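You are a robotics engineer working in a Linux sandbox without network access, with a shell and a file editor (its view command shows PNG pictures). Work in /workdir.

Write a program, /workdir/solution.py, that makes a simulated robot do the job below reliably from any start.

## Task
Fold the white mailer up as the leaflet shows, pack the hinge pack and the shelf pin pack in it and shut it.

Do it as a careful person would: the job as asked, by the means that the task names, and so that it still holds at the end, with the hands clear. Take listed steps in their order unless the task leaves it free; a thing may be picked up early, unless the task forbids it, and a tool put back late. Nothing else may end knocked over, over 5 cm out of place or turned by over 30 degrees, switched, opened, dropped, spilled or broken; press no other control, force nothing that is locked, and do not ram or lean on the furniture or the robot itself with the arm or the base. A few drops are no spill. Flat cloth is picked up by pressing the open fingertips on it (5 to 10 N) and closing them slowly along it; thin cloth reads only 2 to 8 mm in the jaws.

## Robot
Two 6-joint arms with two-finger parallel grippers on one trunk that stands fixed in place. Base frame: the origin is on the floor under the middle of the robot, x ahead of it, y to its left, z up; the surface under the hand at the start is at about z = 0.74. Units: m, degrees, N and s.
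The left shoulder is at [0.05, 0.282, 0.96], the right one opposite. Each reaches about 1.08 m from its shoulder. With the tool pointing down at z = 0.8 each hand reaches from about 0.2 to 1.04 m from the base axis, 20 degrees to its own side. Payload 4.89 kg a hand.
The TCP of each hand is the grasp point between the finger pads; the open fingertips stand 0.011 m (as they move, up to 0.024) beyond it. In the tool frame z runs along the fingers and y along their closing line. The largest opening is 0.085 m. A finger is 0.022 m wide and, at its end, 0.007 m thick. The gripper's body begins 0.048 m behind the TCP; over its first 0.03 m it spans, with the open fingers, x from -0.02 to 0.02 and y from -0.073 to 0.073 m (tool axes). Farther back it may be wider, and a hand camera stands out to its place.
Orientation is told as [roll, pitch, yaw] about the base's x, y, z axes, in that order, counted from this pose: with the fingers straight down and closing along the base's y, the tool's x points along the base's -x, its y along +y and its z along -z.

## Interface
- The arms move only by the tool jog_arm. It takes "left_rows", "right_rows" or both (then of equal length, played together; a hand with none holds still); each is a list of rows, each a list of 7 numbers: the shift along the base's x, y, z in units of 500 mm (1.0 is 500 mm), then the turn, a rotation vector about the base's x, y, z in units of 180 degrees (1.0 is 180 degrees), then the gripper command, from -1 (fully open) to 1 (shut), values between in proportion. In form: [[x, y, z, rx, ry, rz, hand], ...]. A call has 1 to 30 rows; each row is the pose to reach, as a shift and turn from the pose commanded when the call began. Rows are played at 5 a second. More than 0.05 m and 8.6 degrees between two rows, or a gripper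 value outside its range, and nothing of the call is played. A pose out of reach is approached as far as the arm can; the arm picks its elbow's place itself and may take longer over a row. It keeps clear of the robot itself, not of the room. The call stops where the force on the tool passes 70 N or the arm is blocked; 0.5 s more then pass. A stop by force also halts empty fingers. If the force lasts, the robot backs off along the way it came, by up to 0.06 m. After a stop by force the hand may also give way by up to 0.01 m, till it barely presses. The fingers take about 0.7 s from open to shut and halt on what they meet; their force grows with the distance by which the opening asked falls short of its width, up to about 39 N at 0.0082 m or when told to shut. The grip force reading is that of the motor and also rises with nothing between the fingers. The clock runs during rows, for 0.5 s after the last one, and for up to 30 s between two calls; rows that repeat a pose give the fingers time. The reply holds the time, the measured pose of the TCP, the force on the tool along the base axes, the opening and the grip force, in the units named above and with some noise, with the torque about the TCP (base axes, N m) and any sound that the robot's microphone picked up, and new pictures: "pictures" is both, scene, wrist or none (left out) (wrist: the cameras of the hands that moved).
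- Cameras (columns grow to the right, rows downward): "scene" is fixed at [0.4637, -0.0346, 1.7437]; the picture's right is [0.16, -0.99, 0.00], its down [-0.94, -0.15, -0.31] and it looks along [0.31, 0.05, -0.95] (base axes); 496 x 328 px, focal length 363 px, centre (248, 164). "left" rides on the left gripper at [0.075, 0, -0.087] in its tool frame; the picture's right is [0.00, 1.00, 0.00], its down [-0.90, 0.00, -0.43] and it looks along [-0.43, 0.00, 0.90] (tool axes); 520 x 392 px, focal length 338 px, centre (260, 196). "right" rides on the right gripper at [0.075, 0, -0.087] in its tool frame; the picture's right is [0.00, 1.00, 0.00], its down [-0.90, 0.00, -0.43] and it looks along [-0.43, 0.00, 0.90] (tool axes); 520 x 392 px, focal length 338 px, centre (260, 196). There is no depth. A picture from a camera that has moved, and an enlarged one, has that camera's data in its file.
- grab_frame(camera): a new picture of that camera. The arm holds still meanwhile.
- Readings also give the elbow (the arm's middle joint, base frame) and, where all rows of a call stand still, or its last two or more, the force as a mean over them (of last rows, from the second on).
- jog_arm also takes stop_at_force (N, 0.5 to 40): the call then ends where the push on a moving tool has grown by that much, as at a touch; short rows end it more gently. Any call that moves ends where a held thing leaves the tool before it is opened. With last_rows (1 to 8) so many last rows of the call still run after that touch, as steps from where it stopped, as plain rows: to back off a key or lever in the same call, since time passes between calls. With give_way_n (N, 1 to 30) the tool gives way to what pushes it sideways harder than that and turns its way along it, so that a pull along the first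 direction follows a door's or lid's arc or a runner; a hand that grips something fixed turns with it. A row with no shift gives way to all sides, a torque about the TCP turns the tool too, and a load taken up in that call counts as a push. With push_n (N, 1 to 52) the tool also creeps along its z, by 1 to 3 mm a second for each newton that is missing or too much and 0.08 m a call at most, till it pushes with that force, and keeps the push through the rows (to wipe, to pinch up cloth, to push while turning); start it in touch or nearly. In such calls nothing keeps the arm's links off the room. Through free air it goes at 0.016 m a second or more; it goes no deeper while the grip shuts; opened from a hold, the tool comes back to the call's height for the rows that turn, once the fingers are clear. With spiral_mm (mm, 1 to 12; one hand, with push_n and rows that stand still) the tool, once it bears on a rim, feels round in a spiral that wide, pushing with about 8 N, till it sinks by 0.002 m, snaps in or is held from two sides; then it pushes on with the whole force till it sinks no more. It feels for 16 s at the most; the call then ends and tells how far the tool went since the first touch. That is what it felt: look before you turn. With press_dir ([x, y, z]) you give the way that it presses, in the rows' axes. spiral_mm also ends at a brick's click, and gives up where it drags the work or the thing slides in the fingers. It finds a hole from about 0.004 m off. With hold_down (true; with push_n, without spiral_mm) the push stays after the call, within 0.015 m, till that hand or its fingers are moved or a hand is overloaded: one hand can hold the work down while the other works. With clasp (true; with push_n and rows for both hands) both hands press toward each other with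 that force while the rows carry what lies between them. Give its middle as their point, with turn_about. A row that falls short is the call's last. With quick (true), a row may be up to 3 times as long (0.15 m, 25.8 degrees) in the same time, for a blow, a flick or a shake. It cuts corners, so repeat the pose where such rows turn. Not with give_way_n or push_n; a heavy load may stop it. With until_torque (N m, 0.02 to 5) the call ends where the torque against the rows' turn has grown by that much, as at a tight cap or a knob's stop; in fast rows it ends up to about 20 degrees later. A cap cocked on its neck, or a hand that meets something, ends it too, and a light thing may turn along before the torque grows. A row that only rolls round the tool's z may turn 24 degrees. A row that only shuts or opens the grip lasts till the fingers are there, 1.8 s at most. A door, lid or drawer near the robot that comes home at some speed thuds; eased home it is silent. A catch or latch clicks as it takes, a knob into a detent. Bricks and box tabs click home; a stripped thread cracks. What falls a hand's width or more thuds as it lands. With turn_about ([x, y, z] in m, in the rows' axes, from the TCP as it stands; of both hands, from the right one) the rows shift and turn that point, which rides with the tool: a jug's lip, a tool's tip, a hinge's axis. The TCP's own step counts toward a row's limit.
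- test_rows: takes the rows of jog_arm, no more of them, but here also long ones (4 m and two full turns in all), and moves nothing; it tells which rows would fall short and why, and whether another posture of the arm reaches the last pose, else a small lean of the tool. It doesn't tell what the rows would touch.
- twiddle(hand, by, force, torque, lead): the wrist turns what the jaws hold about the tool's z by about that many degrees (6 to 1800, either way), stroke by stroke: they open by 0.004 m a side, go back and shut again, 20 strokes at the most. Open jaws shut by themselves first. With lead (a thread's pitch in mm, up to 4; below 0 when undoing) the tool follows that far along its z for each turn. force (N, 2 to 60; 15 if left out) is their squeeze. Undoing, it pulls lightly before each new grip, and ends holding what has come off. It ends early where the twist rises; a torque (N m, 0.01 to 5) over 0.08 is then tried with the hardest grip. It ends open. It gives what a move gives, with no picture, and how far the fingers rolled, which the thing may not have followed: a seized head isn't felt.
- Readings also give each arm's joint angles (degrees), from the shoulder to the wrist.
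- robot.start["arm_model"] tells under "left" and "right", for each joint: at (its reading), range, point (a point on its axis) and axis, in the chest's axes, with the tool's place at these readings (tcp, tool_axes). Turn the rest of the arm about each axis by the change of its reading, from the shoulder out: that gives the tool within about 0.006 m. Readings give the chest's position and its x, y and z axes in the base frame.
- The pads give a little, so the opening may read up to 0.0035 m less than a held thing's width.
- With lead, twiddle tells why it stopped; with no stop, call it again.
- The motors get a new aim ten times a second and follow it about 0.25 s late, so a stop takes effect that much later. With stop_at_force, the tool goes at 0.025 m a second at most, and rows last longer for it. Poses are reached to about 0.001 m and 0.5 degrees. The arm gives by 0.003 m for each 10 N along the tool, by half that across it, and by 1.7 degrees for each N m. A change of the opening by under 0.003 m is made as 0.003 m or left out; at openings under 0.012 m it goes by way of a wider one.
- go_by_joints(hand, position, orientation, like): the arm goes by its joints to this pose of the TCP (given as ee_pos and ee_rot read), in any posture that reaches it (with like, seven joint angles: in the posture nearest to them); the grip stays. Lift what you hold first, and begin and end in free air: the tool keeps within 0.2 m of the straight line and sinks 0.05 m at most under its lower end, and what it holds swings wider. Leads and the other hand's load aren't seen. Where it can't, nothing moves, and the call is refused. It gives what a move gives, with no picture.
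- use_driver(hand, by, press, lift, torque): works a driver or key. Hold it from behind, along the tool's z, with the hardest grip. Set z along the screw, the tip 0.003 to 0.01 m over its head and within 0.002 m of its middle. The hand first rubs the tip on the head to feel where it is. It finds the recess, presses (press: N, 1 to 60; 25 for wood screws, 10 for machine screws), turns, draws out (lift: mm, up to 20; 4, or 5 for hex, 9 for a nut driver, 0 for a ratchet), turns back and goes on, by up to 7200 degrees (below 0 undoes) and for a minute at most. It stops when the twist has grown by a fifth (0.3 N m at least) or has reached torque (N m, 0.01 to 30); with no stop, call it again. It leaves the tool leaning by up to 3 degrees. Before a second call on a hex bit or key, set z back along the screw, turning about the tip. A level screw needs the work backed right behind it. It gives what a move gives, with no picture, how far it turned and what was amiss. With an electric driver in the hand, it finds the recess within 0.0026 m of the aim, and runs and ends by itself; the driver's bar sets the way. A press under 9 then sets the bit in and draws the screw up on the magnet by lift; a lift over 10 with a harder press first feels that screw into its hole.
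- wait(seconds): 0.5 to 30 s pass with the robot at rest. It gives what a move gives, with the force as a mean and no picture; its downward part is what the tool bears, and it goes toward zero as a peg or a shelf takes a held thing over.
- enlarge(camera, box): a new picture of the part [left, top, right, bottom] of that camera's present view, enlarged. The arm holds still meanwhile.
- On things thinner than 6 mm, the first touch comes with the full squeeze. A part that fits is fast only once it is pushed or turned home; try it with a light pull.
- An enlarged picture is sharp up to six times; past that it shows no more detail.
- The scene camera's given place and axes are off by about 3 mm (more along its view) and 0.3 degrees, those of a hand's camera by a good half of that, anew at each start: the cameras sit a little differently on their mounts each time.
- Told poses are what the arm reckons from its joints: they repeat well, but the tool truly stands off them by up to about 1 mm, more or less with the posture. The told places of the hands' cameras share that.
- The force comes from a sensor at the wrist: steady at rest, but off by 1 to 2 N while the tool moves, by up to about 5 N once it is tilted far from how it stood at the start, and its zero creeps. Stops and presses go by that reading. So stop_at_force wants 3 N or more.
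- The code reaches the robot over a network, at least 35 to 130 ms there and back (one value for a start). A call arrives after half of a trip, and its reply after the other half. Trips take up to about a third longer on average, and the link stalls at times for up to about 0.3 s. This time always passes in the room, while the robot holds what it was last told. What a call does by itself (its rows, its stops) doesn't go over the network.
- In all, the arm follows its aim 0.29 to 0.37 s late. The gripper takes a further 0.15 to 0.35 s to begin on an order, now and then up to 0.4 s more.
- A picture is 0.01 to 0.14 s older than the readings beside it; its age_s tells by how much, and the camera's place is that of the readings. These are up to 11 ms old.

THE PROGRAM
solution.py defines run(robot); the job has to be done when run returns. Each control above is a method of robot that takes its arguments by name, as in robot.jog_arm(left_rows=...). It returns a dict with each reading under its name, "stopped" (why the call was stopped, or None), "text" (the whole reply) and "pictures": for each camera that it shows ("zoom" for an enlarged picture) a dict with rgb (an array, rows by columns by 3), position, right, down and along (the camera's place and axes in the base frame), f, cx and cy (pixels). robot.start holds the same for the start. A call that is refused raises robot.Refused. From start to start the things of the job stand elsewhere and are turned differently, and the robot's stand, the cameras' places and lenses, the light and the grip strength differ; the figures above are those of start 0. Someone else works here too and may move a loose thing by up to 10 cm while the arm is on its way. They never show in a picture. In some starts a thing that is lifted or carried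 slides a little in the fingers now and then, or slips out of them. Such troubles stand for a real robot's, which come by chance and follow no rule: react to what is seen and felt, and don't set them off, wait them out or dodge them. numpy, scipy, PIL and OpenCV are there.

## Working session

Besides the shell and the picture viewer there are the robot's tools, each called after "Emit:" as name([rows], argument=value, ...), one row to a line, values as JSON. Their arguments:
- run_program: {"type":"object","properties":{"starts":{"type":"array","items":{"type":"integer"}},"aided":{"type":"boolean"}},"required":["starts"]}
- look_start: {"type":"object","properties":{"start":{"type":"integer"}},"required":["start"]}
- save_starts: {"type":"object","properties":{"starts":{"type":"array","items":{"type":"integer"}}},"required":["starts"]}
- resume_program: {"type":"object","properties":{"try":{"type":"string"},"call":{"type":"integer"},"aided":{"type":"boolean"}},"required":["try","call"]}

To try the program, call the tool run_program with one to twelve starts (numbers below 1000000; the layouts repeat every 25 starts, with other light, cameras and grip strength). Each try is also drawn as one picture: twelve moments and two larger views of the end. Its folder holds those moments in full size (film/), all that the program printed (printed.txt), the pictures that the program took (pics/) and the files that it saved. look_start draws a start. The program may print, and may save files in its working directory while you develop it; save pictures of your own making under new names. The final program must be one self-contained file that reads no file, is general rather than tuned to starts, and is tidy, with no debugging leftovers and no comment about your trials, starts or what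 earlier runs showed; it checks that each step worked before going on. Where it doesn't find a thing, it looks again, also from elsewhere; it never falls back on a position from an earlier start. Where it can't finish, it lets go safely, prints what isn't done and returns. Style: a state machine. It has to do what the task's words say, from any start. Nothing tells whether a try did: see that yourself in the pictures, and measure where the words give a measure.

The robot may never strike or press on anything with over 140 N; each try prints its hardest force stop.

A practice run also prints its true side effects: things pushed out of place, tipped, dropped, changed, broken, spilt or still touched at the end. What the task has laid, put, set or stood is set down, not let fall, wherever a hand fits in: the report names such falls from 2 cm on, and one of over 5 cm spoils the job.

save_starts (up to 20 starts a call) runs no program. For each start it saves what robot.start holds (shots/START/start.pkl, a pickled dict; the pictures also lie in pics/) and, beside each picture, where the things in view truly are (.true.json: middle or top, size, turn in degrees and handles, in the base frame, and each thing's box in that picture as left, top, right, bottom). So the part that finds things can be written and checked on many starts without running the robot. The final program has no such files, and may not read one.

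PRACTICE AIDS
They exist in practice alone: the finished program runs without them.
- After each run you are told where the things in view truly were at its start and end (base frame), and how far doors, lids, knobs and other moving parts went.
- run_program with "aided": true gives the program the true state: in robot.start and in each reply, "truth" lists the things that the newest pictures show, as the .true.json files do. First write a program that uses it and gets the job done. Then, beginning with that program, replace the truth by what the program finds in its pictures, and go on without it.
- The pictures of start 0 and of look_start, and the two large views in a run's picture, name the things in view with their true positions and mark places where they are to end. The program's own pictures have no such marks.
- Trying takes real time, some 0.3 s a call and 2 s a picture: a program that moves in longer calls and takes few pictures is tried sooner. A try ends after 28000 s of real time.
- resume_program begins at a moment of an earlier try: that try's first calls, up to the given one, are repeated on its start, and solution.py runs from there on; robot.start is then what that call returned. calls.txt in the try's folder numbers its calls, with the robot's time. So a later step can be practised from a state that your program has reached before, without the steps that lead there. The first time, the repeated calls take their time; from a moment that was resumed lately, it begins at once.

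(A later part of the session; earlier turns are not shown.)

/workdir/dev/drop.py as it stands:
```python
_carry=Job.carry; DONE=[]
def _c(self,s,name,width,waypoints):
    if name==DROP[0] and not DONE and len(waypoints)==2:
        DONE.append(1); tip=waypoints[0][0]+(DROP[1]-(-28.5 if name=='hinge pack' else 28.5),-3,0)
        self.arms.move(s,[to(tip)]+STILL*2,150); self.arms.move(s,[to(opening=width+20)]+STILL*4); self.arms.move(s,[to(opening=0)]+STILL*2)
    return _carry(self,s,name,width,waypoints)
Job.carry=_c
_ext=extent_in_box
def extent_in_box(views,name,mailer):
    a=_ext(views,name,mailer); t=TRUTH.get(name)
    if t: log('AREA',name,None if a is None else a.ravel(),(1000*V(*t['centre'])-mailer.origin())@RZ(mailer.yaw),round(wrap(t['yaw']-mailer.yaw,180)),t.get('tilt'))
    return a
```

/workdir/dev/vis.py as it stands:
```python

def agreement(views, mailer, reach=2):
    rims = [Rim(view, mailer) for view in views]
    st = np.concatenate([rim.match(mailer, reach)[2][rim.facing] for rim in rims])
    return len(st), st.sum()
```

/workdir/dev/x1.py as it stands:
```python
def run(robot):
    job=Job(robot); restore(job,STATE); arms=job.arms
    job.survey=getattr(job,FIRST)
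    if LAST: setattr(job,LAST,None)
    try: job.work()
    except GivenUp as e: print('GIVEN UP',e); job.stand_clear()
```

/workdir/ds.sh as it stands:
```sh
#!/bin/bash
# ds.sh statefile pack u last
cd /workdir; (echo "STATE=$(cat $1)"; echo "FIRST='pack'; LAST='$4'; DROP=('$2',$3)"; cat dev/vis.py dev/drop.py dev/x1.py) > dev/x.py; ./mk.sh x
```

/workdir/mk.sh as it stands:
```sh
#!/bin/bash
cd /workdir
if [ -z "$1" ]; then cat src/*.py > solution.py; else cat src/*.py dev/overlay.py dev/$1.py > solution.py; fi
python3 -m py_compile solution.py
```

```bash
cd /workdir && grep -E '^(AREA|BEGIN|PRINT)|draw_pack' runs/078_start1031/log.txt | cut -c1-220 | head -40; ./ds.sh runs/074_start1031/state154.txt 'hinge pack' -82 'flaps'
```

```text
AREA hinge pack None [-370.     4.5    9. ] -16 0
BEGIN packing the hinge pack call 3
PRINT In "pack", the hinge pack is not between the fingers.
AREA hinge pack [-61.5 -34.3 -46.3  31.3] [-67.7  -4.8  12. ] -90 0
BEGIN shifting the hinge pack in the box call 22
[23 380s draw_pack:949<pack:1474] l:-94.0,-26.3,169.5 F 0.1,0.3,-0.1 w0.0 g27 r:95.6,-39.8,99.3 F -0.9,-2.9,0.9 w26.1 g0 | fw=89 lfe=89 liw=86 llw=0 low=90 lwt=93 lid=1 riw=87 rlw=1 row=90 rwt=92 tf=-1 @1,0,1 y-92
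[24 383s take_side_wall:934<draw_pack:950] r:95.2,15.3,24.6 F -0.1,-3.1,1.0 w9.6 g33 | bw=89 fw=89 lfe=89 liw=86 llw=0 lwt=93 lid=1 riw=89 rlw=1 row=90 rwt=92 tf=-1 @-1,-0,2 y-92
[25 385s draw_pack:951<pack:1474] l:-54.2,-6.1,84.1 F 0.2,0.8,0.0 w0.0 g27 | fw=89 lfe=89 liw=86 llw=0 low=90 lwt=93 lid=1 riw=89 rlw=1 row=90 rwt=92 tf=-1 @-1,-0,2 y-92
[26 388s draw_pack:952<pack:1474] l:-54.0,-1.8,24.2 F -0.2,0.2,1.0 w0.0 g27 | bw=89 fw=89 lfe=89 liw=86 llw=0 low=90 lwt=93 lid=1 riw=89 rlw=1 row=90 rwt=92 @-1,-0,2 y-92 STOP stopped in row 2 (left hand): the force on t
[27 391s draw_pack:954<pack:1474] l:-28.6,9.8,23.8 F -1.6,-2.0,4.6 w0.0 g27 | bw=89 fw=89 lfe=89 liw=86 llw=0 low=90 lwt=93 lid=1 riw=89 rlw=1 row=90 rwt=92 @-1,-0,1 y-92
[28 392s lift_off:735<draw_pack:956] l:-28.7,-0.1,82.3 F -0.2,0.1,-0.6 w0.0 g27 | bw=89 fw=89 liw=86 llw=0 low=90 lwt=93 lid=1 riw=89 rlw=1 row=90 rwt=92 tf=-1 @-1,-0,2 y-92
[29 396s leave_side:942<draw_pack:957] r:155.3,-15.0,119.8 F -0.3,-3.1,0.5 w0.0 g26 | bw=89 fw=89 lfe=89 liw=86 llw=0 low=90 lwt=93 lid=1 rlw=1 row=90 rwt=90 tf=-1 @-1,-0,1 y-92
AREA hinge pack [-62.1 -27.4 -21.5  49.1] [-44.3   5.8  12. ] 89 0
AREA shelf pin pack None [383.5  20.    9. ] -89 0
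BEGIN packing the shelf pin pack call 32
AREA hinge pack [-61.9 -27.4 -21.3  49.2] [-44.    5.4  12. ] 89 0
AREA shelf pin pack [  8.1 -25.1  44.2  40.1] [28.1  3.5 12. ] -90 0
BEGIN folding the right lid wing call 52
BEGIN folding the left lid wing call 64
BEGIN folding the tuck flap call 76
BEGIN shutting the lid call 90
```

Emit:
resume_program(try="074_start1031", call=154, aided=true)

```text
start 1031: the program ran to its end; ended at 424 s after 52 calls; force stops 0; side effects: hinge pack was dropped, not set down; hinge pack was let fall 7 cm into its place; picture: runs/079_start1031/film.png
truly, at the start (base frame, m): white mailer middle [0.799, 0.161, 0.741], turned -156.0 degrees; hinge pack middle [0.676, 0.368, 0.749], turned -108.0 degrees; white mailer inside top [0.801, 0.158, 0.743], turned -156.0 degrees; shelf pin pack middle [0.802, -0.16, 0.749], turned -2.0 degrees; white mailer right lid wing middle [0.764, -0.023, 0.741], turned to 0.0 degrees (shut 90.0, open 0.0); white mailer front wall middle [0.768, 0.233, 0.741], turned to 0.0 degrees (shut 90.0, open 0.0); white mailer right front ear middle [0.661, 0.185, 0.741], turned to -0.0 degrees (shut 90.0, open 0.0); white mailer right back ear middle [0.722, 0.044, 0.741], turned to 0.0 degrees (shut 90.0, open 0.0); white mailer left front ear middle [0.876, 0.278, 0.741], turned to -0.0 degrees (shut 90.0, open 0.0); white mailer right inner wall middle [0.631, 0.088, 0.741], turned to 0.0 degrees (shut 90.0, open 0.0); white mailer right wall top middle [0.657, 0.099, 0.741], turned to -0.0 degrees (shut 90.0, open 0.0); white mailer right outer wall middle [0.685, 0.111, 0.741], turned to -0.0 degrees (shut 90.0, open 0.0); white mailer tuck flap middle [0.89, -0.047,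 0.741], turned to -0.0 degrees (shut 90.0, open 0.0); white mailer lid middle [0.861, 0.02, 0.741], turned to -0.0 degrees (shut 90.0, open 0.0); white mailer left outer wall middle [0.914, 0.211, 0.741], turned to -0.0 degrees (shut 90.0, open 0.0); white mailer left wall top middle [0.941, 0.223, 0.741], turned to -0.0 degrees (shut 90.0, open 0.0)
truly, at the end (base frame, m): white mailer middle [0.657, -0.002, 0.741], turned -92.0 degrees; hinge pack middle [0.661, 0.029, 0.752], turned -174.0 degrees; white mailer inside top [0.661, -0.002, 0.743], turned -92.0 degrees; shelf pin pack middle [0.66, -0.029, 0.752], turned -2.0 degrees; white mailer tuck flap middle [0.71, -0.003, 0.917], turned to -0.9 degrees (shut 90.0, open 0.0); white mailer right lid wing middle [0.706, -0.109, 0.845], turned to 0.9 degrees (shut 90.0, open 0.0); white mailer lid middle [0.709, -0.003, 0.844], turned to 0.5 degrees (shut 90.0, open 0.0); white mailer right wall top middle [0.654, -0.097, 0.794], turned to 90.6 degrees (shut 90.0, open 0.0); white mailer right inner wall middle [0.654, -0.093, 0.769], turned to 88.7 degrees (shut 90.0, open 0.0); white mailer right outer wall middle [0.654, -0.1, 0.768], turned to 89.5 degrees (shut 90.0, open 0.0); white mailer left lid wing middle [0.712, 0.103, 0.845], turned to 0.5 degrees (shut 90.0, open 0.0); white mailer left wall top middle [0.66, 0.093, 0.794], turned to 93.0 degrees (shut 90.0, open 0.0); white mailer front wall middle [0.605, 0.0, 0.768], turned to 89.3 degrees (shut 90.0, open 0.0); white mailer left front ear middle [0.63, 0.094, 0.767], turned to 89.4 degrees (shut 90.0, open 0.0); white mailer back wall middle [0.709, -0.003, 0.768], turned to 89.3 degrees (shut 90.0, open 0.0); white mailer left inner wall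 middle [0.66, 0.09, 0.768], turned to 86.2 degrees (shut 90.0, open 0.0)
truly, parts that move: white mailer right lid wing turns from 90 (shut) to 0 (open) degrees: 0 at the start, 0 to 0.9 on the way, 0.9 at the end; white mailer front wall turns from 90 (shut) to 0 (open) degrees: 0 at the start, 0 to 89.3 on the way, 89.3 at the end; white mailer right front ear turns from 90 (shut) to 0 (open) degrees: -0 at the start, -0 to 89.4 on the way, 89.4 at the end; white mailer right back ear turns from 90 (shut) to 0 (open) degrees: 0 at the start, 0 to 0 on the way, 0 at the end; white mailer left front ear turns from 90 (shut) to 0 (open) degrees: -0 at the start, -0 to 89.4 on the way, 89.4 at the end; white mailer right inner wall turns from 90 (shut) to 0 (open) degrees: 0 at the start, 0 to 88.7 on the way, 88.7 at the end; white mailer right wall top turns from 90 (shut) to 0 (open) degrees: -0 at the start, -0 to 92 on the way, 90.6 at the end; white mailer right outer wall turns from 90 (shut) to 0 (open) degrees: -0 at the start, -0 to 89.5 on the way, 89.5 at the end
In "pack", the hinge pack is not between the fingers.
```

```bash
cd /workdir && grep -E '^(AREA|BEGIN|PRINT)' runs/079_start1031/log.txt | cut -c1-220 | head -40; ./ds.sh runs/074_start1031/state154.txt 'shelf pin pack' 93 'flaps'
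```

```text
AREA hinge pack None [-370.     4.6    9. ] -16 0
BEGIN packing the hinge pack call 3
PRINT In "pack", the hinge pack is not between the fingers.
AREA hinge pack [-64.3 -34.3 -22.6  33.1] [-42.8  -7.4  12. ] 88 180
BEGIN shifting the hinge pack in the box call 22
AREA hinge pack [-52.7 -29.7  -7.   44.6] [-29.5   2.8  12. ] -82 180
AREA shelf pin pack None [383.2  18.7   9. ] -89 0
BEGIN packing the shelf pin pack call 32
AREA hinge pack [-53.  -29.6  -6.9  44.6] [-29.5   2.5  12. ] -82 180
AREA shelf pin pack [  8.  -25.1  46.4  42.3] [28.5  3.6 12. ] -90 0
```

Emit:
resume_program(try="074_start1031", call=154, aided=true)

```text
start 1031: the program ran to its end; ended at 425 s after 52 calls; force stops 0; side effects: pin pack was dropped, not set down; shelf pin pack was let fall 7 cm into its place; picture: runs/080_start1031/film.png
truly, at the start (base frame, m): white mailer middle [0.799, 0.161, 0.741], turned -156.0 degrees; hinge pack middle [0.676, 0.368, 0.749], turned -108.0 degrees; white mailer inside top [0.801, 0.158, 0.743], turned -156.0 degrees; shelf pin pack middle [0.802, -0.16, 0.749], turned -2.0 degrees; white mailer right lid wing middle [0.764, -0.023, 0.741], turned to 0.0 degrees (shut 90.0, open 0.0); white mailer front wall middle [0.768, 0.233, 0.741], turned to 0.0 degrees (shut 90.0, open 0.0); white mailer right front ear middle [0.661, 0.185, 0.741], turned to -0.0 degrees (shut 90.0, open 0.0); white mailer right back ear middle [0.722, 0.044, 0.741], turned to 0.0 degrees (shut 90.0, open 0.0); white mailer left front ear middle [0.876, 0.278, 0.741], turned to -0.0 degrees (shut 90.0, open 0.0); white mailer right inner wall middle [0.631, 0.088, 0.741], turned to 0.0 degrees (shut 90.0, open 0.0);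 white mailer right wall top middle [0.657, 0.099, 0.741], turned to -0.0 degrees (shut 90.0, open 0.0); white mailer right outer wall middle [0.685, 0.111, 0.741], turned to -0.0 degrees (shut 90.0, open 0.0); white mailer tuck flap middle [0.89, -0.047, 0.741], turned to -0.0 degrees (shut 90.0, open 0.0); white mailer lid middle [0.861, 0.02, 0.741], turned to -0.0 degrees (shut 90.0, open 0.0); white mailer left outer wall middle [0.914, 0.211, 0.741], turned to -0.0 degrees (shut 90.0, open 0.0); white mailer left wall top middle [0.941, 0.223, 0.741], turned to -0.0 degrees (shut 90.0, open 0.0)
truly, at the end (base frame, m): white mailer middle [0.657, -0.002, 0.741], turned -92.0 degrees; hinge pack middle [0.661, 0.028, 0.752], turned 178.0 degrees; white mailer inside top [0.661, -0.002, 0.743], turned -92.0 degrees; shelf pin pack middle [0.662, -0.029, 0.752], turned 10.0 degrees; white mailer tuck flap middle [0.71, -0.003, 0.917], turned to -0.9 degrees (shut 90.0, open 0.0); white mailer right lid wing middle [0.706, -0.109, 0.845], turned to 0.9 degrees (shut 90.0, open 0.0); white mailer lid middle [0.709, -0.003, 0.844], turned to 0.6 degrees (shut 90.0, open 0.0); white mailer right wall top middle [0.654, -0.097, 0.794], turned to 91.9 degrees (shut 90.0, open 0.0); white mailer right inner wall middle [0.654, -0.093, 0.769], turned to 87.4 degrees (shut 90.0, open 0.0); white mailer right outer wall middle [0.654, -0.1, 0.768], turned to 89.5 degrees (shut 90.0, open 0.0); white mailer left lid wing middle [0.713, 0.103, 0.845], turned to 0.5 degrees (shut 90.0, open 0.0); white mailer left wall top middle [0.66, 0.094, 0.794], turned to 91.6 degrees (shut 90.0, open 0.0); white mailer front wall middle [0.605, 0.0, 0.768], turned to 89.4 degrees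 (shut 90.0, open 0.0); white mailer left front ear middle [0.631, 0.095, 0.767], turned to 89.4 degrees (shut 90.0, open 0.0); white mailer back wall middle [0.709, -0.003, 0.768], turned to 89.3 degrees (shut 90.0, open 0.0); white mailer left inner wall middle [0.66, 0.09, 0.769], turned to 87.6 degrees (shut 90.0, open 0.0)
truly, parts that move: white mailer right lid wing turns from 90 (shut) to 0 (open) degrees: 0 at the start, 0 to 0.9 on the way, 0.9 at the end; white mailer front wall turns from 90 (shut) to 0 (open) degrees: 0 at the start, 0 to 89.4 on the way, 89.4 at the end; white mailer right front ear turns from 90 (shut) to 0 (open) degrees: -0 at the start, -0 to -0 on the way, -0 at the end; white mailer right back ear turns from 90 (shut) to 0 (open) degrees: 0 at the start, 0 to 0 on the way, 0 at the end; white mailer left front ear turns from 90 (shut) to 0 (open) degrees: -0 at the start, -0 to 89.4 on the way, 89.4 at the end; white mailer right inner wall turns from 90 (shut) to 0 (open) degrees: 0 at the start, 0 to 87.4 on the way, 87.4 at the end; white mailer right wall top turns from 90 (shut) to 0 (open) degrees: -0 at the start, -0 to 91.9 on the way, 91.9 at the end; white mailer right outer wall turns from 90 (shut) to 0 (open) degrees: -0 at the start, -0 to 89.5 on the way, 89.5 at the end
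In "pack", the shelf pin pack is not between the fingers.
```

```bash
cd /workdir && ./mk.sh && awk 'length>120' solution.py | wc -l; grep -nE 'truth|TRUTH|log\(|DROP|open\(|pickle|debug|TODO' solution.py; python3 -m pyflakes solution.py 2>&1 | head; wc -l solution.py; cp solution.py keep_v3.py; rm -rf src_v3; cp -r src src_v3
```

```text
0
220:        warmth = np.log(colours[:, 0] / colours[:, 2])
369:    tone = np.log(view.sample(view.rgb, pixels) + 6)
414:    tone = np.log((view.sample(view.rgb, pixels) + 10) / (view.table_colour + 10))
430:    tone = np.log((cv2.GaussianBlur(view.rgb, (0, 0), 0.6) + 12) / (view.table_colour + 12))
488:        tone = np.log(view.sample(view.rgb, pixels) + 12)
python3.13: No module named pyflakes
1593 solution.py
```

Emit:
run_program(starts=[1040,1041,1042,1043,1044,1045,1046,1047,1048,1049,1050,1051], aided=false)

```text
start 1040: the program ran to its end; ended at 542 s after 248 calls; force stops 0; side effects: none; picture: runs/081_start1040/film.png
truly, at the start (base frame, m): white mailer middle [0.747, 0.05, 0.741], turned -68.0 degrees; hinge pack middle [0.897, 0.259, 0.749], turned 141.0 degrees; white mailer inside top [0.75, 0.052, 0.743], turned -68.0 degrees; shelf pin pack middle [0.906, -0.256, 0.749], turned 106.0 degrees; white mailer right inner wall middle [0.816, -0.12, 0.741], turned to 0.0 degrees (shut 90.0, open 0.0); white mailer left front ear middle [0.631, 0.13, 0.741], turned to -0.0 degrees (shut 90.0, open 0.0); white mailer right front ear middle [0.72, -0.087, 0.741], turned to -0.0 degrees (shut 90.0, open 0.0); white mailer left inner wall middle [0.677, 0.221, 0.741], turned to 0.0 degrees (shut 90.0, open 0.0); white mailer right wall top middle [0.805, -0.093, 0.741], turned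 to -0.0 degrees (shut 90.0, open 0.0); white mailer left wall top middle [0.688, 0.194, 0.741], turned to -0.0 degrees (shut 90.0, open 0.0); white mailer left outer wall middle [0.699, 0.166, 0.741], turned to -0.0 degrees (shut 90.0, open 0.0); white mailer right outer wall middle [0.794, -0.065, 0.741], turned to -0.0 degrees (shut 90.0, open 0.0); white mailer left back ear middle [0.773, 0.188, 0.741], turned to 0.0 degrees (shut 90.0, open 0.0); white mailer front wall middle [0.675, 0.021, 0.741], turned to 0.0 degrees (shut 90.0, open 0.0); white mailer right back ear middle [0.862, -0.029, 0.741], turned to 0.0 degrees (shut 90.0, open 0.0)
truly, at the end (base frame, m): white mailer middle [0.693, -0.002, 0.741], turned -93.0 degrees; shelf pin pack middle [0.694, -0.03, 0.752], turned 177.0 degrees; white mailer right wall top middle [0.688, -0.097, 0.794], turned to 92.0 degrees (shut 90.0, open 0.0); white mailer lid middle [0.694, -0.002, 0.792], turned to 91.3 degrees (shut 90.0, open 0.0); white mailer right lid wing middle [0.689, -0.086, 0.773], turned to 96.6 degrees (shut 90.0, open 0.0); white mailer right inner wall middle [0.688, -0.093, 0.769], turned to 87.2 degrees (shut 90.0, open 0.0); white mailer right outer wall middle [0.688, -0.1, 0.768], turned to 89.5 degrees (shut 90.0, open 0.0); white mailer left wall top middle [0.698, 0.093, 0.794], turned to 92.2 degrees (shut 90.0, open 0.0); white mailer front wall middle [0.641, 0.001, 0.768], turned to 89.1 degrees (shut 90.0, open 0.0); white mailer tuck flap middle [0.644, 0.001, 0.767], turned to 88.2 degrees (shut 90.0, open 0.0); white mailer left front ear middle [0.669, 0.095, 0.767], turned to 89.4 degrees (shut 90.0, open 0.0); white mailer back wall middle [0.744, -0.004, 0.768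], turned to 91.4 degrees (shut 90.0, open 0.0); white mailer left lid wing middle [0.698, 0.083, 0.773], turned to 95.1 degrees (shut 90.0, open 0.0); white mailer left inner wall middle [0.698, 0.09, 0.769], turned to 87.0 degrees (shut 90.0, open 0.0); white mailer left outer wall middle [0.698, 0.097, 0.768], turned to 89.5 degrees (shut 90.0, open 0.0)
truly, parts that move: white mailer right inner wall turns from 90 (shut) to 0 (open) degrees: 0 at the start, 0 to 108.9 on the way, 87.2 at the end; white mailer left front ear turns from 90 (shut) to 0 (open) degrees: -0 at the start, -28.2 to 166.5 on the way, 89.4 at the end; white mailer right front ear turns from 90 (shut) to 0 (open) degrees: -0 at the start, -28.2 to 161.5 on the way, 89.4 at the end; white mailer left inner wall turns from 90 (shut) to 0 (open) degrees: 0 at the start, 0 to 109 on the way, 87 at the end; white mailer right wall top turns from 90 (shut) to 0 (open) degrees: -0 at the start, -0 to 98.5 on the way, 92 at the end; white mailer left wall top turns from 90 (shut) to 0 (open) degrees: -0 at the start, -0 to 98.7 on the way, 92.2 at the end; white mailer left outer wall turns from 90 (shut) to 0 (open) degrees: -0 at the start, -0 to 90.5 on the way, 89.5 at the end; white mailer right outer wall turns from 90 (shut) to 0 (open) degrees: -0 at the start, -0 to 90.5 on the way, 89.5 at the end
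The mailer is folded, packed and shut.

start 1041: the program ran to its end; ended at 543 s after 248 calls; force stops 0; side effects: none; picture: runs/081_start1041/film.png
truly, at the start (base frame, m): white mailer middle [0.727, -0.057, 0.741], turned -160.0 degrees; hinge pack middle [0.839, 0.129, 0.749], turned -156.0 degrees; white mailer inside top [0.728, -0.061, 0.743], turned -160.0 degrees; shelf pin pack middle [0.87, -0.458, 0.749], turned -18.0 degrees; white mailer right front ear middle [0.591, -0.025, 0.741], turned to -0.0 degrees (shut 90.0, open 0.0); white mailer front wall middle [0.7, 0.016, 0.741], turned to 0.0 degrees (shut 90.0, open 0.0); white mailer right inner wall middle [0.554, -0.12, 0.741], turned to -0.0 degrees (shut 90.0, open 0.0); white mailer right back ear middle [0.643, -0.169, 0.741], turned to 0.0 degrees (shut 90.0, open 0.0); white mailer right wall top middle [0.581, -0.11, 0.741], turned to -0.0 degrees (shut 90.0, open 0.0); white mailer right lid wing middle [0.68, -0.239, 0.741], turned to 0.0 degrees (shut 90.0, open 0.0); white mailer right outer wall middle [0.609, -0.1, 0.741], turned to -0.0 degrees (shut 90.0, open 0.0); white mailer left front ear middle [0.811, 0.055, 0.741], turned to -0.0 degrees (shut 90.0, open 0.0); white mailer left outer wall middle [0.844, -0.014, 0.741], turned to -0.0 degrees (shut 90.0, open 0.0); white mailer back wall middle [0.754, -0.131, 0.741], turned to -0.0 degrees (shut 90.0, open 0.0); white mailer lid middle [0.78, -0.202, 0.741], turned to -0.0 degrees (shut 90.0, open 0.0); white mailer left wall top middle [0.873, -0.004, 0.741], turned to -0.0 degrees (shut 90.0, open 0.0)
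truly, at the end (base frame, m): white mailer middle [0.643, 0.003, 0.741], turned -89.0 degrees; shelf pin pack middle [0.646, -0.025, 0.752], turned 1.0 degrees; white mailer right wall top middle [0.644, -0.093, 0.795], turned to 88.6 degrees (shut 90.0, open 0.0); white mailer lid middle [0.643, 0.003, 0.792], turned to 91.3 degrees (shut 90.0, open 0.0); white mailer right lid wing middle [0.644, -0.082, 0.773], turned to 96.5 degrees (shut 90.0, open 0.0); white mailer right inner wall middle [0.644, -0.089, 0.769], turned to 90.7 degrees (shut 90.0, open 0.0); white mailer right outer wall middle [0.644, -0.096, 0.768], turned to 89.5 degrees (shut 90.0, open 0.0); white mailer left wall top middle [0.641, 0.098, 0.794], turned to 92.3 degrees (shut 90.0, open 0.0); white mailer front wall middle [0.591, 0.002, 0.768], turned to 89.1 degrees (shut 90.0, open 0.0); white mailer tuck flap middle [0.594, 0.002, 0.767], turned to 88.2 degrees (shut 90.0, open 0.0); white mailer left front ear middle [0.611, 0.097, 0.767], turned to 89.4 degrees (shut 90.0, open 0.0); white mailer back wall middle [0.693, 0.003, 0.768], turned to 91.3 degrees (shut 90.0, open 0.0); white mailer left inner wall middle [0.641, 0.094, 0.769], turned to 86.9 degrees (shut 90.0, open 0.0); white mailer left outer wall middle [0.641, 0.101, 0.768], turned to 89.5 degrees (shut 90.0, open 0.0)
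truly, parts that move: white mailer right front ear turns from 90 (shut) to 0 (open) degrees: -0 at the start, -36.1 to 164.1 on the way, 89.4 at the end; white mailer front wall turns from 90 (shut) to 0 (open) degrees: 0 at the start, -2.2 to 148.8 on the way, 89.1 at the end; white mailer right inner wall turns from 90 (shut) to 0 (open) degrees: -0 at the start, -0 to 110.2 on the way, 90.7 at the end; white mailer right back ear turns from 90 (shut) to 0 (open) degrees: 0 at the start, -6.3 to 158.6 on the way, 89.4 at the end; white mailer right wall top turns from 90 (shut) to 0 (open) degrees: -0 at the start, -0 to 98.8 on the way, 88.6 at the end; white mailer right lid wing turns from 90 (shut) to 0 (open) degrees: 0 at the start, 0 to 165.3 on the way, 96.5 at the end; white mailer right outer wall turns from 90 (shut) to 0 (open) degrees: -0 at the start, -0 to 90.5 on the way, 89.5 at the end; white mailer left front ear turns from 90 (shut) to 0 (open) degrees: -0 at the start, -36.1 to 162.3 on the way, 89.4 at the end
The mailer is folded, packed and shut.

start 1042: the program ran to its end; ended at 542 s after 252 calls; force stops 0; side effects: none; picture: runs/081_start1042/film.png
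truly, at the start (base frame, m): white mailer middle [0.797, 0.054, 0.741], turned -101.0 degrees; hinge pack middle [0.812, 0.342, 0.749], turned 94.0 degrees; white mailer inside top [0.801, 0.053, 0.743], turned -101.0 degrees; shelf pin pack middle [0.936, -0.173, 0.749], turned -116.0 degrees; white mailer left front ear middle [0.744, 0.184, 0.741], turned to -0.0 degrees (shut 90.0, open 0.0); white mailer left inner wall middle [0.832, 0.235, 0.741], turned to 0.0 degrees (shut 90.0, open 0.0); white mailer left wall top middle [0.826, 0.206, 0.741], turned to -0.0 degrees (shut 90.0, open 0.0); white mailer left outer wall middle [0.821, 0.177, 0.741], turned to -0.0 degrees (shut 90.0, open 0.0); white mailer front wall middle [0.721, 0.069, 0.741], turned to 0.0 degrees (shut 90.0, open 0.0)
truly, at the end (base frame, m): white mailer middle [0.74, -0.001, 0.741], turned -88.0 degrees; white mailer right wall top middle [0.743, -0.097, 0.794], turned to 91.7 degrees (shut 90.0, open 0.0); white mailer lid middle [0.74, -0.001, 0.792], turned to 91.2 degrees (shut 90.0, open 0.0); white mailer right lid wing middle [0.743, -0.087, 0.773], turned to 94.9 degrees (shut 90.0, open 0.0); white mailer right inner wall middle [0.743, -0.093, 0.769], turned to 87.5 degrees (shut 90.0, open 0.0); white mailer right outer wall middle [0.743, -0.1, 0.768], turned to 89.5 degrees (shut 90.0, open 0.0); white mailer left wall top middle [0.737, 0.094, 0.794], turned to 93.5 degrees (shut 90.0, open 0.0); white mailer front wall middle [0.688, -0.003, 0.768], turned to 89.0 degrees (shut 90.0, open 0.0); white mailer tuck flap middle [0.691, -0.003, 0.767], turned to 88.3 degrees (shut 90.0, open 0.0); white mailer left front ear middle [0.707, 0.093, 0.767], turned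 to 89.4 degrees (shut 90.0, open 0.0); white mailer back wall middle [0.791, 0.0, 0.768], turned to 91.4 degrees (shut 90.0, open 0.0); white mailer left lid wing middle [0.738, 0.083, 0.773], turned to 96.8 degrees (shut 90.0, open 0.0); white mailer left inner wall middle [0.737, 0.09, 0.768], turned to 85.8 degrees (shut 90.0, open 0.0); white mailer left outer wall middle [0.737, 0.097, 0.768], turned to 89.5 degrees (shut 90.0, open 0.0)
truly, parts that move: white mailer left front ear turns from 90 (shut) to 0 (open) degrees: -0 at the start, -33.5 to 161.9 on the way, 89.4 at the end; white mailer left inner wall turns from 90 (shut) to 0 (open) degrees: 0 at the start, 0 to 109.5 on the way, 85.8 at the end; white mailer left wall top turns from 90 (shut) to 0 (open) degrees: -0 at the start, -0 to 99.1 on the way, 93.5 at the end; white mailer left outer wall turns from 90 (shut) to 0 (open) degrees: -0 at the start, -0 to 90.5 on the way, 89.5 at the end; white mailer front wall turns from 90 (shut) to 0 (open) degrees: 0 at the start, -2.3 to 148.2 on the way, 89 at the end; white mailer right inner wall turns from 90 (shut) to 0 (open) degrees: 0 at the start, 0 to 110.2 on the way, 87.5 at the end; white mailer left back ear turns from 90 (shut) to 0 (open) degrees: 0 at the start, -6.9 to 163.7 on the way, 89.4 at the end; white mailer left lid wing turns from 90 (shut) to 0 (open) degrees: 0 at the start, 0 to 165.7 on the way, 96.8 at the end
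The mailer is folded, packed and shut.

start 1043: the program ran to its end; ended at 529 s after 245 calls; force stops 0; side effects: none; picture: runs/081_start1043/film.png
truly, at the start (base frame, m): white mailer middle [0.702, -0.038, 0.741], turned -103.0 degrees; hinge pack middle [0.733, 0.225, 0.749], turned 97.0 degrees; white mailer inside top [0.706, -0.039, 0.743], turned -103.0 degrees; shelf pin pack middle [0.804, -0.248, 0.749], turned 54.0 degrees; white mailer left front ear middle [0.654, 0.093, 0.741], turned to -0.0 degrees (shut 90.0, open 0.0); white mailer right inner wall middle [0.661, -0.217, 0.741], turned to 0.0 degrees (shut 90.0, open 0.0); white mailer right wall top middle [0.668, -0.189, 0.741], turned to -0.0 degrees (shut 90.0, open 0.0); white mailer left inner wall middle [0.744, 0.141, 0.741], turned to 0.0 degrees (shut 90.0, open 0.0); white mailer left wall top middle [0.737, 0.113, 0.741], turned to -0.0 degrees (shut 90.0, open 0.0); white mailer right outer wall middle [0.674, -0.16, 0.741], turned to -0.0 degrees (shut 90.0, open 0.0); white mailer left outer wall middle [0.731, 0.084, 0.741], turned to -0.0 degrees (shut 90.0, open 0.0); white mailer right front ear middle [0.601, -0.135, 0.741], turned to -0.0 degrees (shut 90.0, open 0.0); white mailer right back ear middle [0.751, -0.169, 0.741], turned to 0.0 degrees (shut 90.0, open 0.0); white mailer front wall middle [0.627, -0.02, 0.741], turned to 0.0 degrees (shut 90.0, open 0.0); white mailer left back ear middle [0.803, 0.059, 0.741], turned to 0.0 degrees (shut 90.0, open 0.0); white mailer right lid wing middle [0.83, -0.176, 0.741], turned to 0.0 degrees (shut 90.0, open 0.0)
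truly, at the end (base frame, m): white mailer middle [0.596, -0.001, 0.741], turned -93.0 degrees; white mailer right wall top middle [0.592, -0.096, 0.794], turned to 92.1 degrees (shut 90.0, open 0.0); white mailer lid middle [0.597, -0.001, 0.792], turned to 91.2 degrees (shut 90.0, open 0.0); white mailer right lid wing middle [0.593, -0.086, 0.773], turned to 95.0 degrees (shut 90.0, open 0.0); white mailer right inner wall middle [0.592, -0.092, 0.769], turned to 87.1 degrees (shut 90.0, open 0.0); white mailer right outer wall middle [0.592, -0.099, 0.768], turned to 89.5 degrees (shut 90.0, open 0.0); white mailer left wall top middle [0.601, 0.094, 0.794], turned to 93.4 degrees (shut 90.0, open 0.0); white mailer front wall middle [0.544, 0.001, 0.768], turned to 89.1 degrees (shut 90.0, open 0.0); white mailer tuck flap middle [0.547, 0.001, 0.767], turned to 88.3 degrees (shut 90.0, open 0.0); white mailer left front ear middle [0.571, 0.095, 0.767], turned to 89.4 degrees (shut 90.0, open 0.0); white mailer back wall middle [0.647, -0.003, 0.768], turned to 91.4 degrees (shut 90.0, open 0.0); white mailer left lid wing middle [0.601, 0.084, 0.773], turned to 94.5 degrees (shut 90.0, open 0.0); white mailer left inner wall middle [0.601, 0.09, 0.768], turned to 85.8 degrees (shut 90.0, open 0.0); white mailer left outer wall middle [0.601, 0.097, 0.768], turned to 89.5 degrees (shut 90.0, open 0.0)
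truly, parts that move: white mailer left front ear turns from 90 (shut) to 0 (open) degrees: -0 at the start, -34.6 to 163.8 on the way, 89.4 at the end; white mailer right inner wall turns from 90 (shut) to 0 (open) degrees: 0 at the start, 0 to 110 on the way, 87.1 at the end; white mailer right wall top turns from 90 (shut) to 0 (open) degrees: -0 at the start, -0 to 98.6 on the way, 92.1 at the end; white mailer left inner wall turns from 90 (shut) to 0 (open) degrees: 0 at the start, 0 to 109.1 on the way, 85.8 at the end; white mailer left wall top turns from 90 (shut) to 0 (open) degrees: -0 at the start, -0 to 98.8 on the way, 93.4 at the end; white mailer right outer wall turns from 90 (shut) to 0 (open) degrees: -0 at the start, -0 to 90.5 on the way, 89.5 at the end; white mailer left outer wall turns from 90 (shut) to 0 (open) degrees: -0 at the start, -0 to 90.5 on the way, 89.5 at the end; white mailer right front ear turns from 90 (shut) to 0 (open) degrees: -0 at the start, -34.6 to 165.9 on the way, 89.4 at the end
The mailer is folded, packed and shut.

start 1044: the program ran to its end; ended at 624 s after 283 calls; force stops 0; side effects: none; picture: runs/081_start1044/film.png
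truly, at the start (base frame, m): white mailer middle [0.867, -0.136, 0.741], turned 87.0 degrees; hinge pack middle [0.927, 0.248, 0.749], turned -49.0 degrees; white mailer inside top [0.863, -0.136, 0.743], turned 87.0 degrees; shelf pin pack middle [0.972, -0.445, 0.749], turned 142.0 degrees; white mailer left lid wing middle [0.707, -0.234, 0.741], turned to 0.0 degrees (shut 90.0, open 0.0); white mailer left back ear middle [0.784, -0.249, 0.741], turned to 0.0 degrees (shut 90.0, open 0.0); white mailer left inner wall middle [0.857, -0.32, 0.741], turned to 0.0 degrees (shut 90.0, open 0.0); white mailer left wall top middle [0.859, -0.291, 0.741], turned to -0.0 degrees (shut 90.0, open 0.0); white mailer right lid wing middle [0.718, -0.022, 0.741], turned to 0.0 degrees (shut 90.0, open 0.0); white mailer left outer wall middle [0.861, -0.261, 0.741], turned to -0.0 degrees (shut 90.0, open 0.0); white mailer tuck flap middle [0.641, -0.124, 0.741], turned to -0.0 degrees (shut 90.0, open 0.0); white mailer lid middle [0.713, -0.128, 0.741], turned to -0.0 degrees (shut 90.0, open 0.0); white mailer back wall middle [0.789, -0.132, 0.741], turned to -0.0 degrees (shut 90.0, open 0.0); white mailer right back ear middle [0.798, -0.015, 0.741], turned to 0.0 degrees (shut 90.0, open 0.0); white mailer left front ear middle [0.937, -0.258, 0.741], turned to -0.0 degrees (shut 90.0, open 0.0)
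truly, at the end (base frame, m): white mailer middle [0.75, 0.0, 0.741], turned -95.0 degrees; shelf pin pack middle [0.751, -0.028, 0.752], turned 176.0 degrees; white mailer right wall top middle [0.743, -0.095, 0.794], turned to 92.0 degrees (shut 90.0, open 0.0); white mailer lid middle [0.751, 0.0, 0.792], turned to 91.4 degrees (shut 90.0, open 0.0); white mailer right lid wing middle [0.744, -0.084, 0.773], turned to 97.2 degrees (shut 90.0, open 0.0); white mailer right inner wall middle [0.743, -0.091, 0.769], turned to 87.2 degrees (shut 90.0, open 0.0); white mailer right outer wall middle [0.743, -0.098, 0.768], turned to 89.5 degrees (shut 90.0, open 0.0); white mailer left wall top middle [0.758, 0.095, 0.794], turned to 92.3 degrees (shut 90.0, open 0.0); white mailer front wall middle [0.699, 0.004, 0.768], turned to 89.2 degrees (shut 90.0, open 0.0); white mailer tuck flap middle [0.702, 0.004, 0.767], turned to 88.1 degrees (shut 90.0, open 0.0); white mailer left front ear middle [0.728, 0.097, 0.767], turned to 89.4 degrees (shut 90.0, open 0.0); white mailer back wall middle [0.801, -0.004, 0.768], turned to 91.3 degrees (shut 90.0, open 0.0); white mailer left lid wing middle [0.758, 0.085, 0.773], turned to 94.1 degrees (shut 90.0, open 0.0); white mailer left inner wall middle [0.758, 0.091, 0.769], turned to 86.9 degrees (shut 90.0, open 0.0); white mailer left outer wall middle [0.758, 0.098, 0.768], turned to 89.5 degrees (shut 90.0, open 0.0)
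truly, parts that move: white mailer left lid wing turns from 90 (shut) to 0 (open) degrees: 0 at the start, 0 to 161 on the way, 94.1 at the end; white mailer left back ear turns from 90 (shut) to 0 (open) degrees: 0 at the start, -6.4 to 162.5 on the way, 89.4 at the end; white mailer left inner wall turns from 90 (shut) to 0 (open) degrees: 0 at the start, 0 to 109.9 on the way, 86.9 at the end; white mailer left wall top turns from 90 (shut) to 0 (open) degrees: -0 at the start, -0 to 98.8 on the way, 92.3 at the end; white mailer right lid wing turns from 90 (shut) to 0 (open) degrees: 0 at the start, 0 to 167.2 on the way, 97.2 at the end; white mailer left outer wall turns from 90 (shut) to 0 (open) degrees: -0 at the start, -0 to 90.5 on the way, 89.5 at the end; white mailer tuck flap turns from 90 (shut) to 0 (open) degrees: -0 at the start, -5.3 to 115.9 on the way, 88.1 at the end; white mailer lid turns from 90 (shut) to 0 (open) degrees: -0 at the start, -29.5 to 91.4 on the way, 91.4 at the end
The mailer is folded, packed and shut.

start 1045: the program ran to its end; ended at 556 s after 273 calls; force stops 0; side effects: none; picture: runs/081_start1045/film.png
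truly, at the start (base frame, m): white mailer middle [0.761, 0.031, 0.741], turned -66.0 degrees; hinge pack middle [0.664, 0.257, 0.749], turned 173.0 degrees; white mailer inside top [0.765, 0.032, 0.743], turned -66.0 degrees; shelf pin pack middle [0.754, -0.288, 0.749], turned -93.0 degrees; white mailer left front ear middle [0.643, 0.107, 0.741], turned to -0.0 degrees (shut 90.0, open 0.0); white mailer left inner wall middle [0.686, 0.199, 0.741], turned to 0.0 degrees (shut 90.0, open 0.0); white mailer left wall top middle [0.698, 0.172, 0.741], turned to -0.0 degrees (shut 90.0, open 0.0); white mailer left outer wall middle [0.71, 0.145, 0.741], turned to -0.0 degrees (shut 90.0, open 0.0); white mailer right front ear middle [0.739, -0.107, 0.741], turned to -0.0 degrees (shut 90.0, open 0.0); white mailer front wall middle [0.69, -0.001, 0.741], turned to 0.0 degrees (shut 90.0, open 0.0); white mailer left back ear middle [0.783, 0.169, 0.741], turned to 0.0 degrees (shut 90.0, open 0.0); white mailer right wall top middle [0.824, -0.111, 0.741], turned to -0.0 degrees (shut 90.0, open 0.0); white mailer right outer wall middle [0.812, -0.083, 0.741], turned to -0.0 degrees (shut 90.0, open 0.0); white mailer right inner wall middle [0.836, -0.137, 0.741], turned to 0.0 degrees (shut 90.0, open 0.0); white mailer back wall middle [0.833, 0.063, 0.741], turned to -0.0 degrees (shut 90.0, open 0.0); white mailer left lid wing middle [0.86, 0.191, 0.741], turned to 0.0 degrees (shut 90.0, open 0.0)
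truly, at the end (base frame, m): white mailer middle [0.641, 0.001, 0.741], turned -89.0 degrees; white mailer right wall top middle [0.644, -0.094, 0.794], turned to 91.9 degrees (shut 90.0, open 0.0); white mailer lid middle [0.642, 0.001, 0.792], turned to 91.3 degrees (shut 90.0, open 0.0); white mailer right lid wing middle [0.644, -0.085, 0.773], turned to 94.3 degrees (shut 90.0, open 0.0); white mailer right inner wall middle [0.644, -0.091, 0.769], turned to 87.3 degrees (shut 90.0, open 0.0); white mailer right outer wall middle [0.644, -0.098, 0.768], turned to 89.5 degrees (shut 90.0, open 0.0); white mailer left wall top middle [0.639, 0.096, 0.794], turned to 93.5 degrees (shut 90.0, open 0.0); white mailer front wall middle [0.59, 0.0, 0.768], turned to 89.1 degrees (shut 90.0, open 0.0); white mailer tuck flap middle [0.593, 0.0, 0.767], turned to 88.2 degrees (shut 90.0, open 0.0); white mailer left front ear middle [0.61, 0.095, 0.767], turned to 89.4 degrees (shut 90.0, open 0.0); white mailer back wall middle [0.692, 0.002, 0.768], turned to 91.4 degrees (shut 90.0, open 0.0); white mailer left lid wing middle [0.64, 0.086, 0.773], turned to 96.3 degrees (shut 90.0, open 0.0); white mailer left inner wall middle [0.639, 0.092, 0.768], turned to 85.7 degrees (shut 90.0, open 0.0); white mailer left outer wall middle [0.639, 0.099, 0.768], turned to 89.5 degrees (shut 90.0, open 0.0)
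truly, parts that move: white mailer left front ear turns from 90 (shut) to 0 (open) degrees: -0 at the start, -33.4 to 166.4 on the way, 89.4 at the end; white mailer left inner wall turns from 90 (shut) to 0 (open) degrees: 0 at the start, 0 to 109.4 on the way, 85.7 at the end; white mailer left wall top turns from 90 (shut) to 0 (open) degrees: -0 at the start, -0 to 98.3 on the way, 93.5 at the end; white mailer left outer wall turns from 90 (shut) to 0 (open) degrees: -0 at the start, -0 to 90.5 on the way, 89.5 at the end; white mailer right front ear turns from 90 (shut) to 0 (open) degrees: -0 at the start, -33.4 to 163.4 on the way, 89.4 at the end; white mailer front wall turns from 90 (shut) to 0 (open) degrees: 0 at the start, -2.2 to 148.1 on the way, 89.1 at the end; white mailer left back ear turns from 90 (shut) to 0 (open) degrees: 0 at the start, -6 to 161.7 on the way, 89.4 at the end; white mailer right wall top turns from 90 (shut) to 0 (open) degrees: -0 at the start, -0 to 98.6 on the way, 91.9 at the end
In "pack", the shelf pin pack is no longer where it was.
In "pack", the shelf pin pack is no longer where it was.
The mailer is folded, packed and shut.

start 1046: the program ran to its end; ended at 584 s after 287 calls; force stops 0; side effects: none; picture: runs/081_start1046/film.png
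truly, at the start (base frame, m): white mailer middle [0.736, 0.048, 0.741], turned 134.0 degrees; hinge pack middle [0.749, 0.268, 0.749], turned -119.0 degrees; white mailer inside top [0.733, 0.045, 0.743], turned 134.0 degrees; shelf pin pack middle [0.658, -0.264, 0.749], turned 22.0 degrees; white mailer tuck flap middle [0.572, -0.109, 0.741], turned to -0.0 degrees (shut 90.0, open 0.0); white mailer left lid wing middle [0.698, -0.136, 0.741], turned to 0.0 degrees (shut 90.0, open 0.0); white mailer right inner wall middle [0.609, 0.181, 0.741], turned to 0.0 degrees (shut 90.0, open 0.0); white mailer right front ear middle [0.71, 0.186, 0.741], turned to -0.0 degrees (shut 90.0, open 0.0); white mailer right wall top middle [0.629, 0.16, 0.741], turned to -0.0 degrees (shut 90.0, open 0.0); white mailer lid middle [0.625, -0.059, 0.741], turned to -0.0 degrees (shut 90.0, open 0.0); white mailer right outer wall middle [0.649, 0.138, 0.741], turned to -0.0 degrees (shut 90.0, open 0.0); white mailer left back ear middle [0.762, -0.09, 0.741], turned to 0.0 degrees (shut 90.0, open 0.0); white mailer right lid wing middle [0.551, 0.017, 0.741], turned to 0.0 degrees (shut 90.0, open 0.0); white mailer back wall middle [0.68, -0.006, 0.741], turned to -0.0 degrees (shut 90.0, open 0.0); white mailer right back ear middle [0.599, 0.08, 0.741], turned to 0.0 degrees (shut 90.0, open 0.0); white mailer front wall middle [0.792, 0.102, 0.741], turned to 0.0 degrees (shut 90.0, open 0.0)
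truly, at the end (base frame, m): white mailer middle [0.595, -0.004, 0.741], turned -91.0 degrees; hinge pack middle [0.6, 0.026, 0.752], turned 179.0 degrees; white mailer right wall top middle [0.593, -0.099, 0.794], turned to 92.3 degrees (shut 90.0, open 0.0); white mailer lid middle [0.595, -0.004, 0.792], turned to 91.2 degrees (shut 90.0, open 0.0); white mailer right lid wing middle [0.593, -0.089, 0.773], turned to 95.7 degrees (shut 90.0, open 0.0); white mailer right inner wall middle [0.593, -0.095, 0.769], turned to 86.9 degrees (shut 90.0, open 0.0); white mailer right outer wall middle [0.593, -0.102, 0.768], turned to 89.5 degrees (shut 90.0, open 0.0); white mailer left wall top middle [0.598, 0.092, 0.794], turned to 92.4 degrees (shut 90.0, open 0.0); white mailer front wall middle [0.543, -0.002, 0.768], turned to 89.0 degrees (shut 90.0, open 0.0); white mailer tuck flap middle [0.546, -0.002, 0.767], turned to 88.3 degrees (shut 90.0, open 0.0); white mailer left front ear middle [0.568, 0.092, 0.767], turned to 89.4 degrees (shut 90.0, open 0.0); white mailer back wall middle [0.646, -0.005, 0.768], turned to 91.4 degrees (shut 90.0, open 0.0); white mailer left lid wing middle [0.598, 0.081, 0.773], turned to 96.8 degrees (shut 90.0, open 0.0); white mailer left inner wall middle [0.597, 0.088, 0.769], turned to 86.8 degrees (shut 90.0, open 0.0); white mailer left outer wall middle [0.598, 0.095, 0.768], turned to 89.5 degrees (shut 90.0, open 0.0)
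truly, parts that move: white mailer tuck flap turns from 90 (shut) to 0 (open) degrees: -0 at the start, -2.7 to 118.1 on the way, 88.3 at the end; white mailer left lid wing turns from 90 (shut) to 0 (open) degrees: 0 at the start, 0 to 165.8 on the way, 96.8 at the end; white mailer right inner wall turns from 90 (shut) to 0 (open) degrees: 0 at the start, 0 to 109.6 on the way, 86.9 at the end; white mailer right front ear turns from 90 (shut) to 0 (open) degrees: -0 at the start, -32 to 165.5 on the way, 89.4 at the end; white mailer right wall top turns from 90 (shut) to 0 (open) degrees: -0 at the start, -0 to 98.6 on the way, 92.3 at the end; white mailer lid turns from 90 (shut) to 0 (open) degrees: -0 at the start, -29.4 to 91.2 on the way, 91.2 at the end; white mailer right outer wall turns from 90 (shut) to 0 (open) degrees: -0 at the start, -0 to 90.5 on the way, 89.5 at the end; white mailer left back ear turns from 90 (shut) to 0 (open) degrees: 0 at the start, -5.6 to 161.9 on the way, 89.4 at the end
In "pack", the fingers met something beside the hinge pack.
The mailer is folded, packed and shut.

start 1047: the program ran to its end; ended at 535 s after 256 calls; force stops 0; side effects: none; picture: runs/081_start1047/film.png
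truly, at the start (base frame, m): white mailer middle [0.695, 0.056, 0.741], turned -125.0 degrees; hinge pack middle [0.874, 0.194, 0.749], turned -83.0 degrees; white mailer inside top [0.698, 0.053, 0.743], turned -125.0 degrees; shelf pin pack middle [0.823, -0.276, 0.749], turned -94.0 degrees; white mailer left front ear middle [0.699, 0.196, 0.741], turned to -0.0 degrees (shut 90.0, open 0.0); white mailer left inner wall middle [0.8, 0.207, 0.741], turned to 0.0 degrees (shut 90.0, open 0.0); white mailer left wall top middle [0.783, 0.183, 0.741], turned to -0.0 degrees (shut 90.0, open 0.0); white mailer left outer wall middle [0.766, 0.158, 0.741], turned to -0.0 degrees (shut 90.0, open 0.0); white mailer front wall middle [0.631, 0.1, 0.741], turned to 0.0 degrees (shut 90.0, open 0.0); white mailer right inner wall middle [0.59, -0.095, 0.741], turned to 0.0 degrees (shut 90.0, open 0.0); white mailer left back ear middle [0.825, 0.108, 0.741], turned to 0.0 degrees (shut 90.0, open 0.0); white mailer right wall top middle [0.607, -0.072, 0.741], turned to 0.0 degrees (shut 90.0, open 0.0); white mailer right outer wall middle [0.624, -0.047, 0.741], turned to -0.0 degrees (shut 90.0, open 0.0); white mailer right back ear middle [0.691, -0.084, 0.741], turned to 0.0 degrees (shut 90.0, open 0.0); white mailer back wall middle [0.759, 0.011, 0.741], turned to -0.0 degrees (shut 90.0, open 0.0); white mailer right lid wing middle [0.762, -0.12, 0.741], turned to 0.0 degrees (shut 90.0, open 0.0)
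truly, at the end (base frame, m): white mailer middle [0.644, -0.004, 0.741], turned -93.0 degrees; white mailer right wall top middle [0.639, -0.1, 0.794], turned to 91.9 degrees (shut 90.0, open 0.0); white mailer lid middle [0.644, -0.004, 0.792], turned to 91.3 degrees (shut 90.0, open 0.0); white mailer right lid wing middle [0.64, -0.09, 0.773], turned to 95.6 degrees (shut 90.0, open 0.0); white mailer right inner wall middle [0.639, -0.096, 0.769], turned to 87.3 degrees (shut 90.0, open 0.0); white mailer right outer wall middle [0.638, -0.103, 0.768], turned to 89.5 degrees (shut 90.0, open 0.0); white mailer left wall top middle [0.649, 0.091, 0.794], turned to 93.0 degrees (shut 90.0, open 0.0); white mailer front wall middle [0.592, -0.002, 0.768], turned to 89.1 degrees (shut 90.0, open 0.0); white mailer tuck flap middle [0.595, -0.002, 0.767], turned to 88.2 degrees (shut 90.0, open 0.0); white mailer left front ear middle [0.619, 0.092, 0.767], turned to 89.4 degrees (shut 90.0, open 0.0); white mailer back wall middle [0.695, -0.007, 0.768], turned to 91.3 degrees (shut 90.0, open 0.0); white mailer left lid wing middle [0.649, 0.081, 0.773], turned to 93.6 degrees (shut 90.0, open 0.0); white mailer left inner wall middle [0.649, 0.087, 0.768], turned to 86.2 degrees (shut 90.0, open 0.0); white mailer left outer wall middle [0.649, 0.094, 0.768], turned to 89.5 degrees (shut 90.0, open 0.0)
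truly, parts that move: white mailer left front ear turns from 90 (shut) to 0 (open) degrees: -0 at the start, -37.4 to 166.6 on the way, 89.4 at the end; white mailer left inner wall turns from 90 (shut) to 0 (open) degrees: 0 at the start, 0 to 108.7 on the way, 86.2 at the end; white mailer left wall top turns from 90 (shut) to 0 (open) degrees: -0 at the start, -0 to 98.4 on the way, 93 at the end; white mailer left outer wall turns from 90 (shut) to 0 (open) degrees: -0 at the start, -0 to 90.5 on the way, 89.5 at the end; white mailer front wall turns from 90 (shut) to 0 (open) degrees: 0 at the start, -2.5 to 149.2 on the way, 89.1 at the end; white mailer right inner wall turns from 90 (shut) to 0 (open) degrees: 0 at the start, 0 to 109.2 on the way, 87.3 at the end; white mailer left back ear turns from 90 (shut) to 0 (open) degrees: 0 at the start, -6.7 to 162 on the way, 89.4 at the end; white mailer right wall top turns from 90 (shut) to 0 (open) degrees: 0 at the start, 0 to 98.7 on the way, 91.9 at the end
The mailer is folded, packed and shut.

start 1048: the program ran to its end; ended at 594 s after 267 calls; force stops 0; side effects: none; picture: runs/081_start1048/film.png
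truly, at the start (base frame, m): white mailer middle [0.776, 0.095, 0.741], turned 30.0 degrees; hinge pack middle [0.676, 0.38, 0.749], turned 6.0 degrees; white mailer inside top [0.774, 0.099, 0.743], turned 30.0 degrees; shelf pin pack middle [0.766, -0.103, 0.749], turned -104.0 degrees; white mailer left front ear middle [0.712, -0.029, 0.741], turned to -0.0 degrees (shut 90.0, open 0.0); white mailer left inner wall middle [0.616, 0.005, 0.741], turned to -0.0 degrees (shut 90.0, open 0.0); white mailer left wall top middle [0.641, 0.019, 0.741], turned to -0.0 degrees (shut 90.0, open 0.0); white mailer tuck flap middle [0.664, 0.293, 0.741], turned to -0.0 degrees (shut 90.0, open 0.0); white mailer left outer wall middle [0.667, 0.034, 0.741], turned to -0.0 degrees (shut 90.0, open 0.0); white mailer front wall middle [0.814, 0.028, 0.741], turned to 0.0 degrees (shut 90.0, open 0.0); white mailer lid middle [0.7, 0.23, 0.741], turned to -0.0 degrees (shut 90.0, open 0.0); white mailer left lid wing middle [0.607, 0.178, 0.741], turned to 0.0 degrees (shut 90.0, open 0.0); white mailer right lid wing middle [0.791, 0.283, 0.741], turned to 0.0 degrees (shut 90.0, open 0.0); white mailer left back ear middle [0.636, 0.104, 0.741], turned to 0.0 degrees (shut 90.0, open 0.0); white mailer back wall middle [0.737, 0.163, 0.741], turned to -0.0 degrees (shut 90.0, open 0.0)
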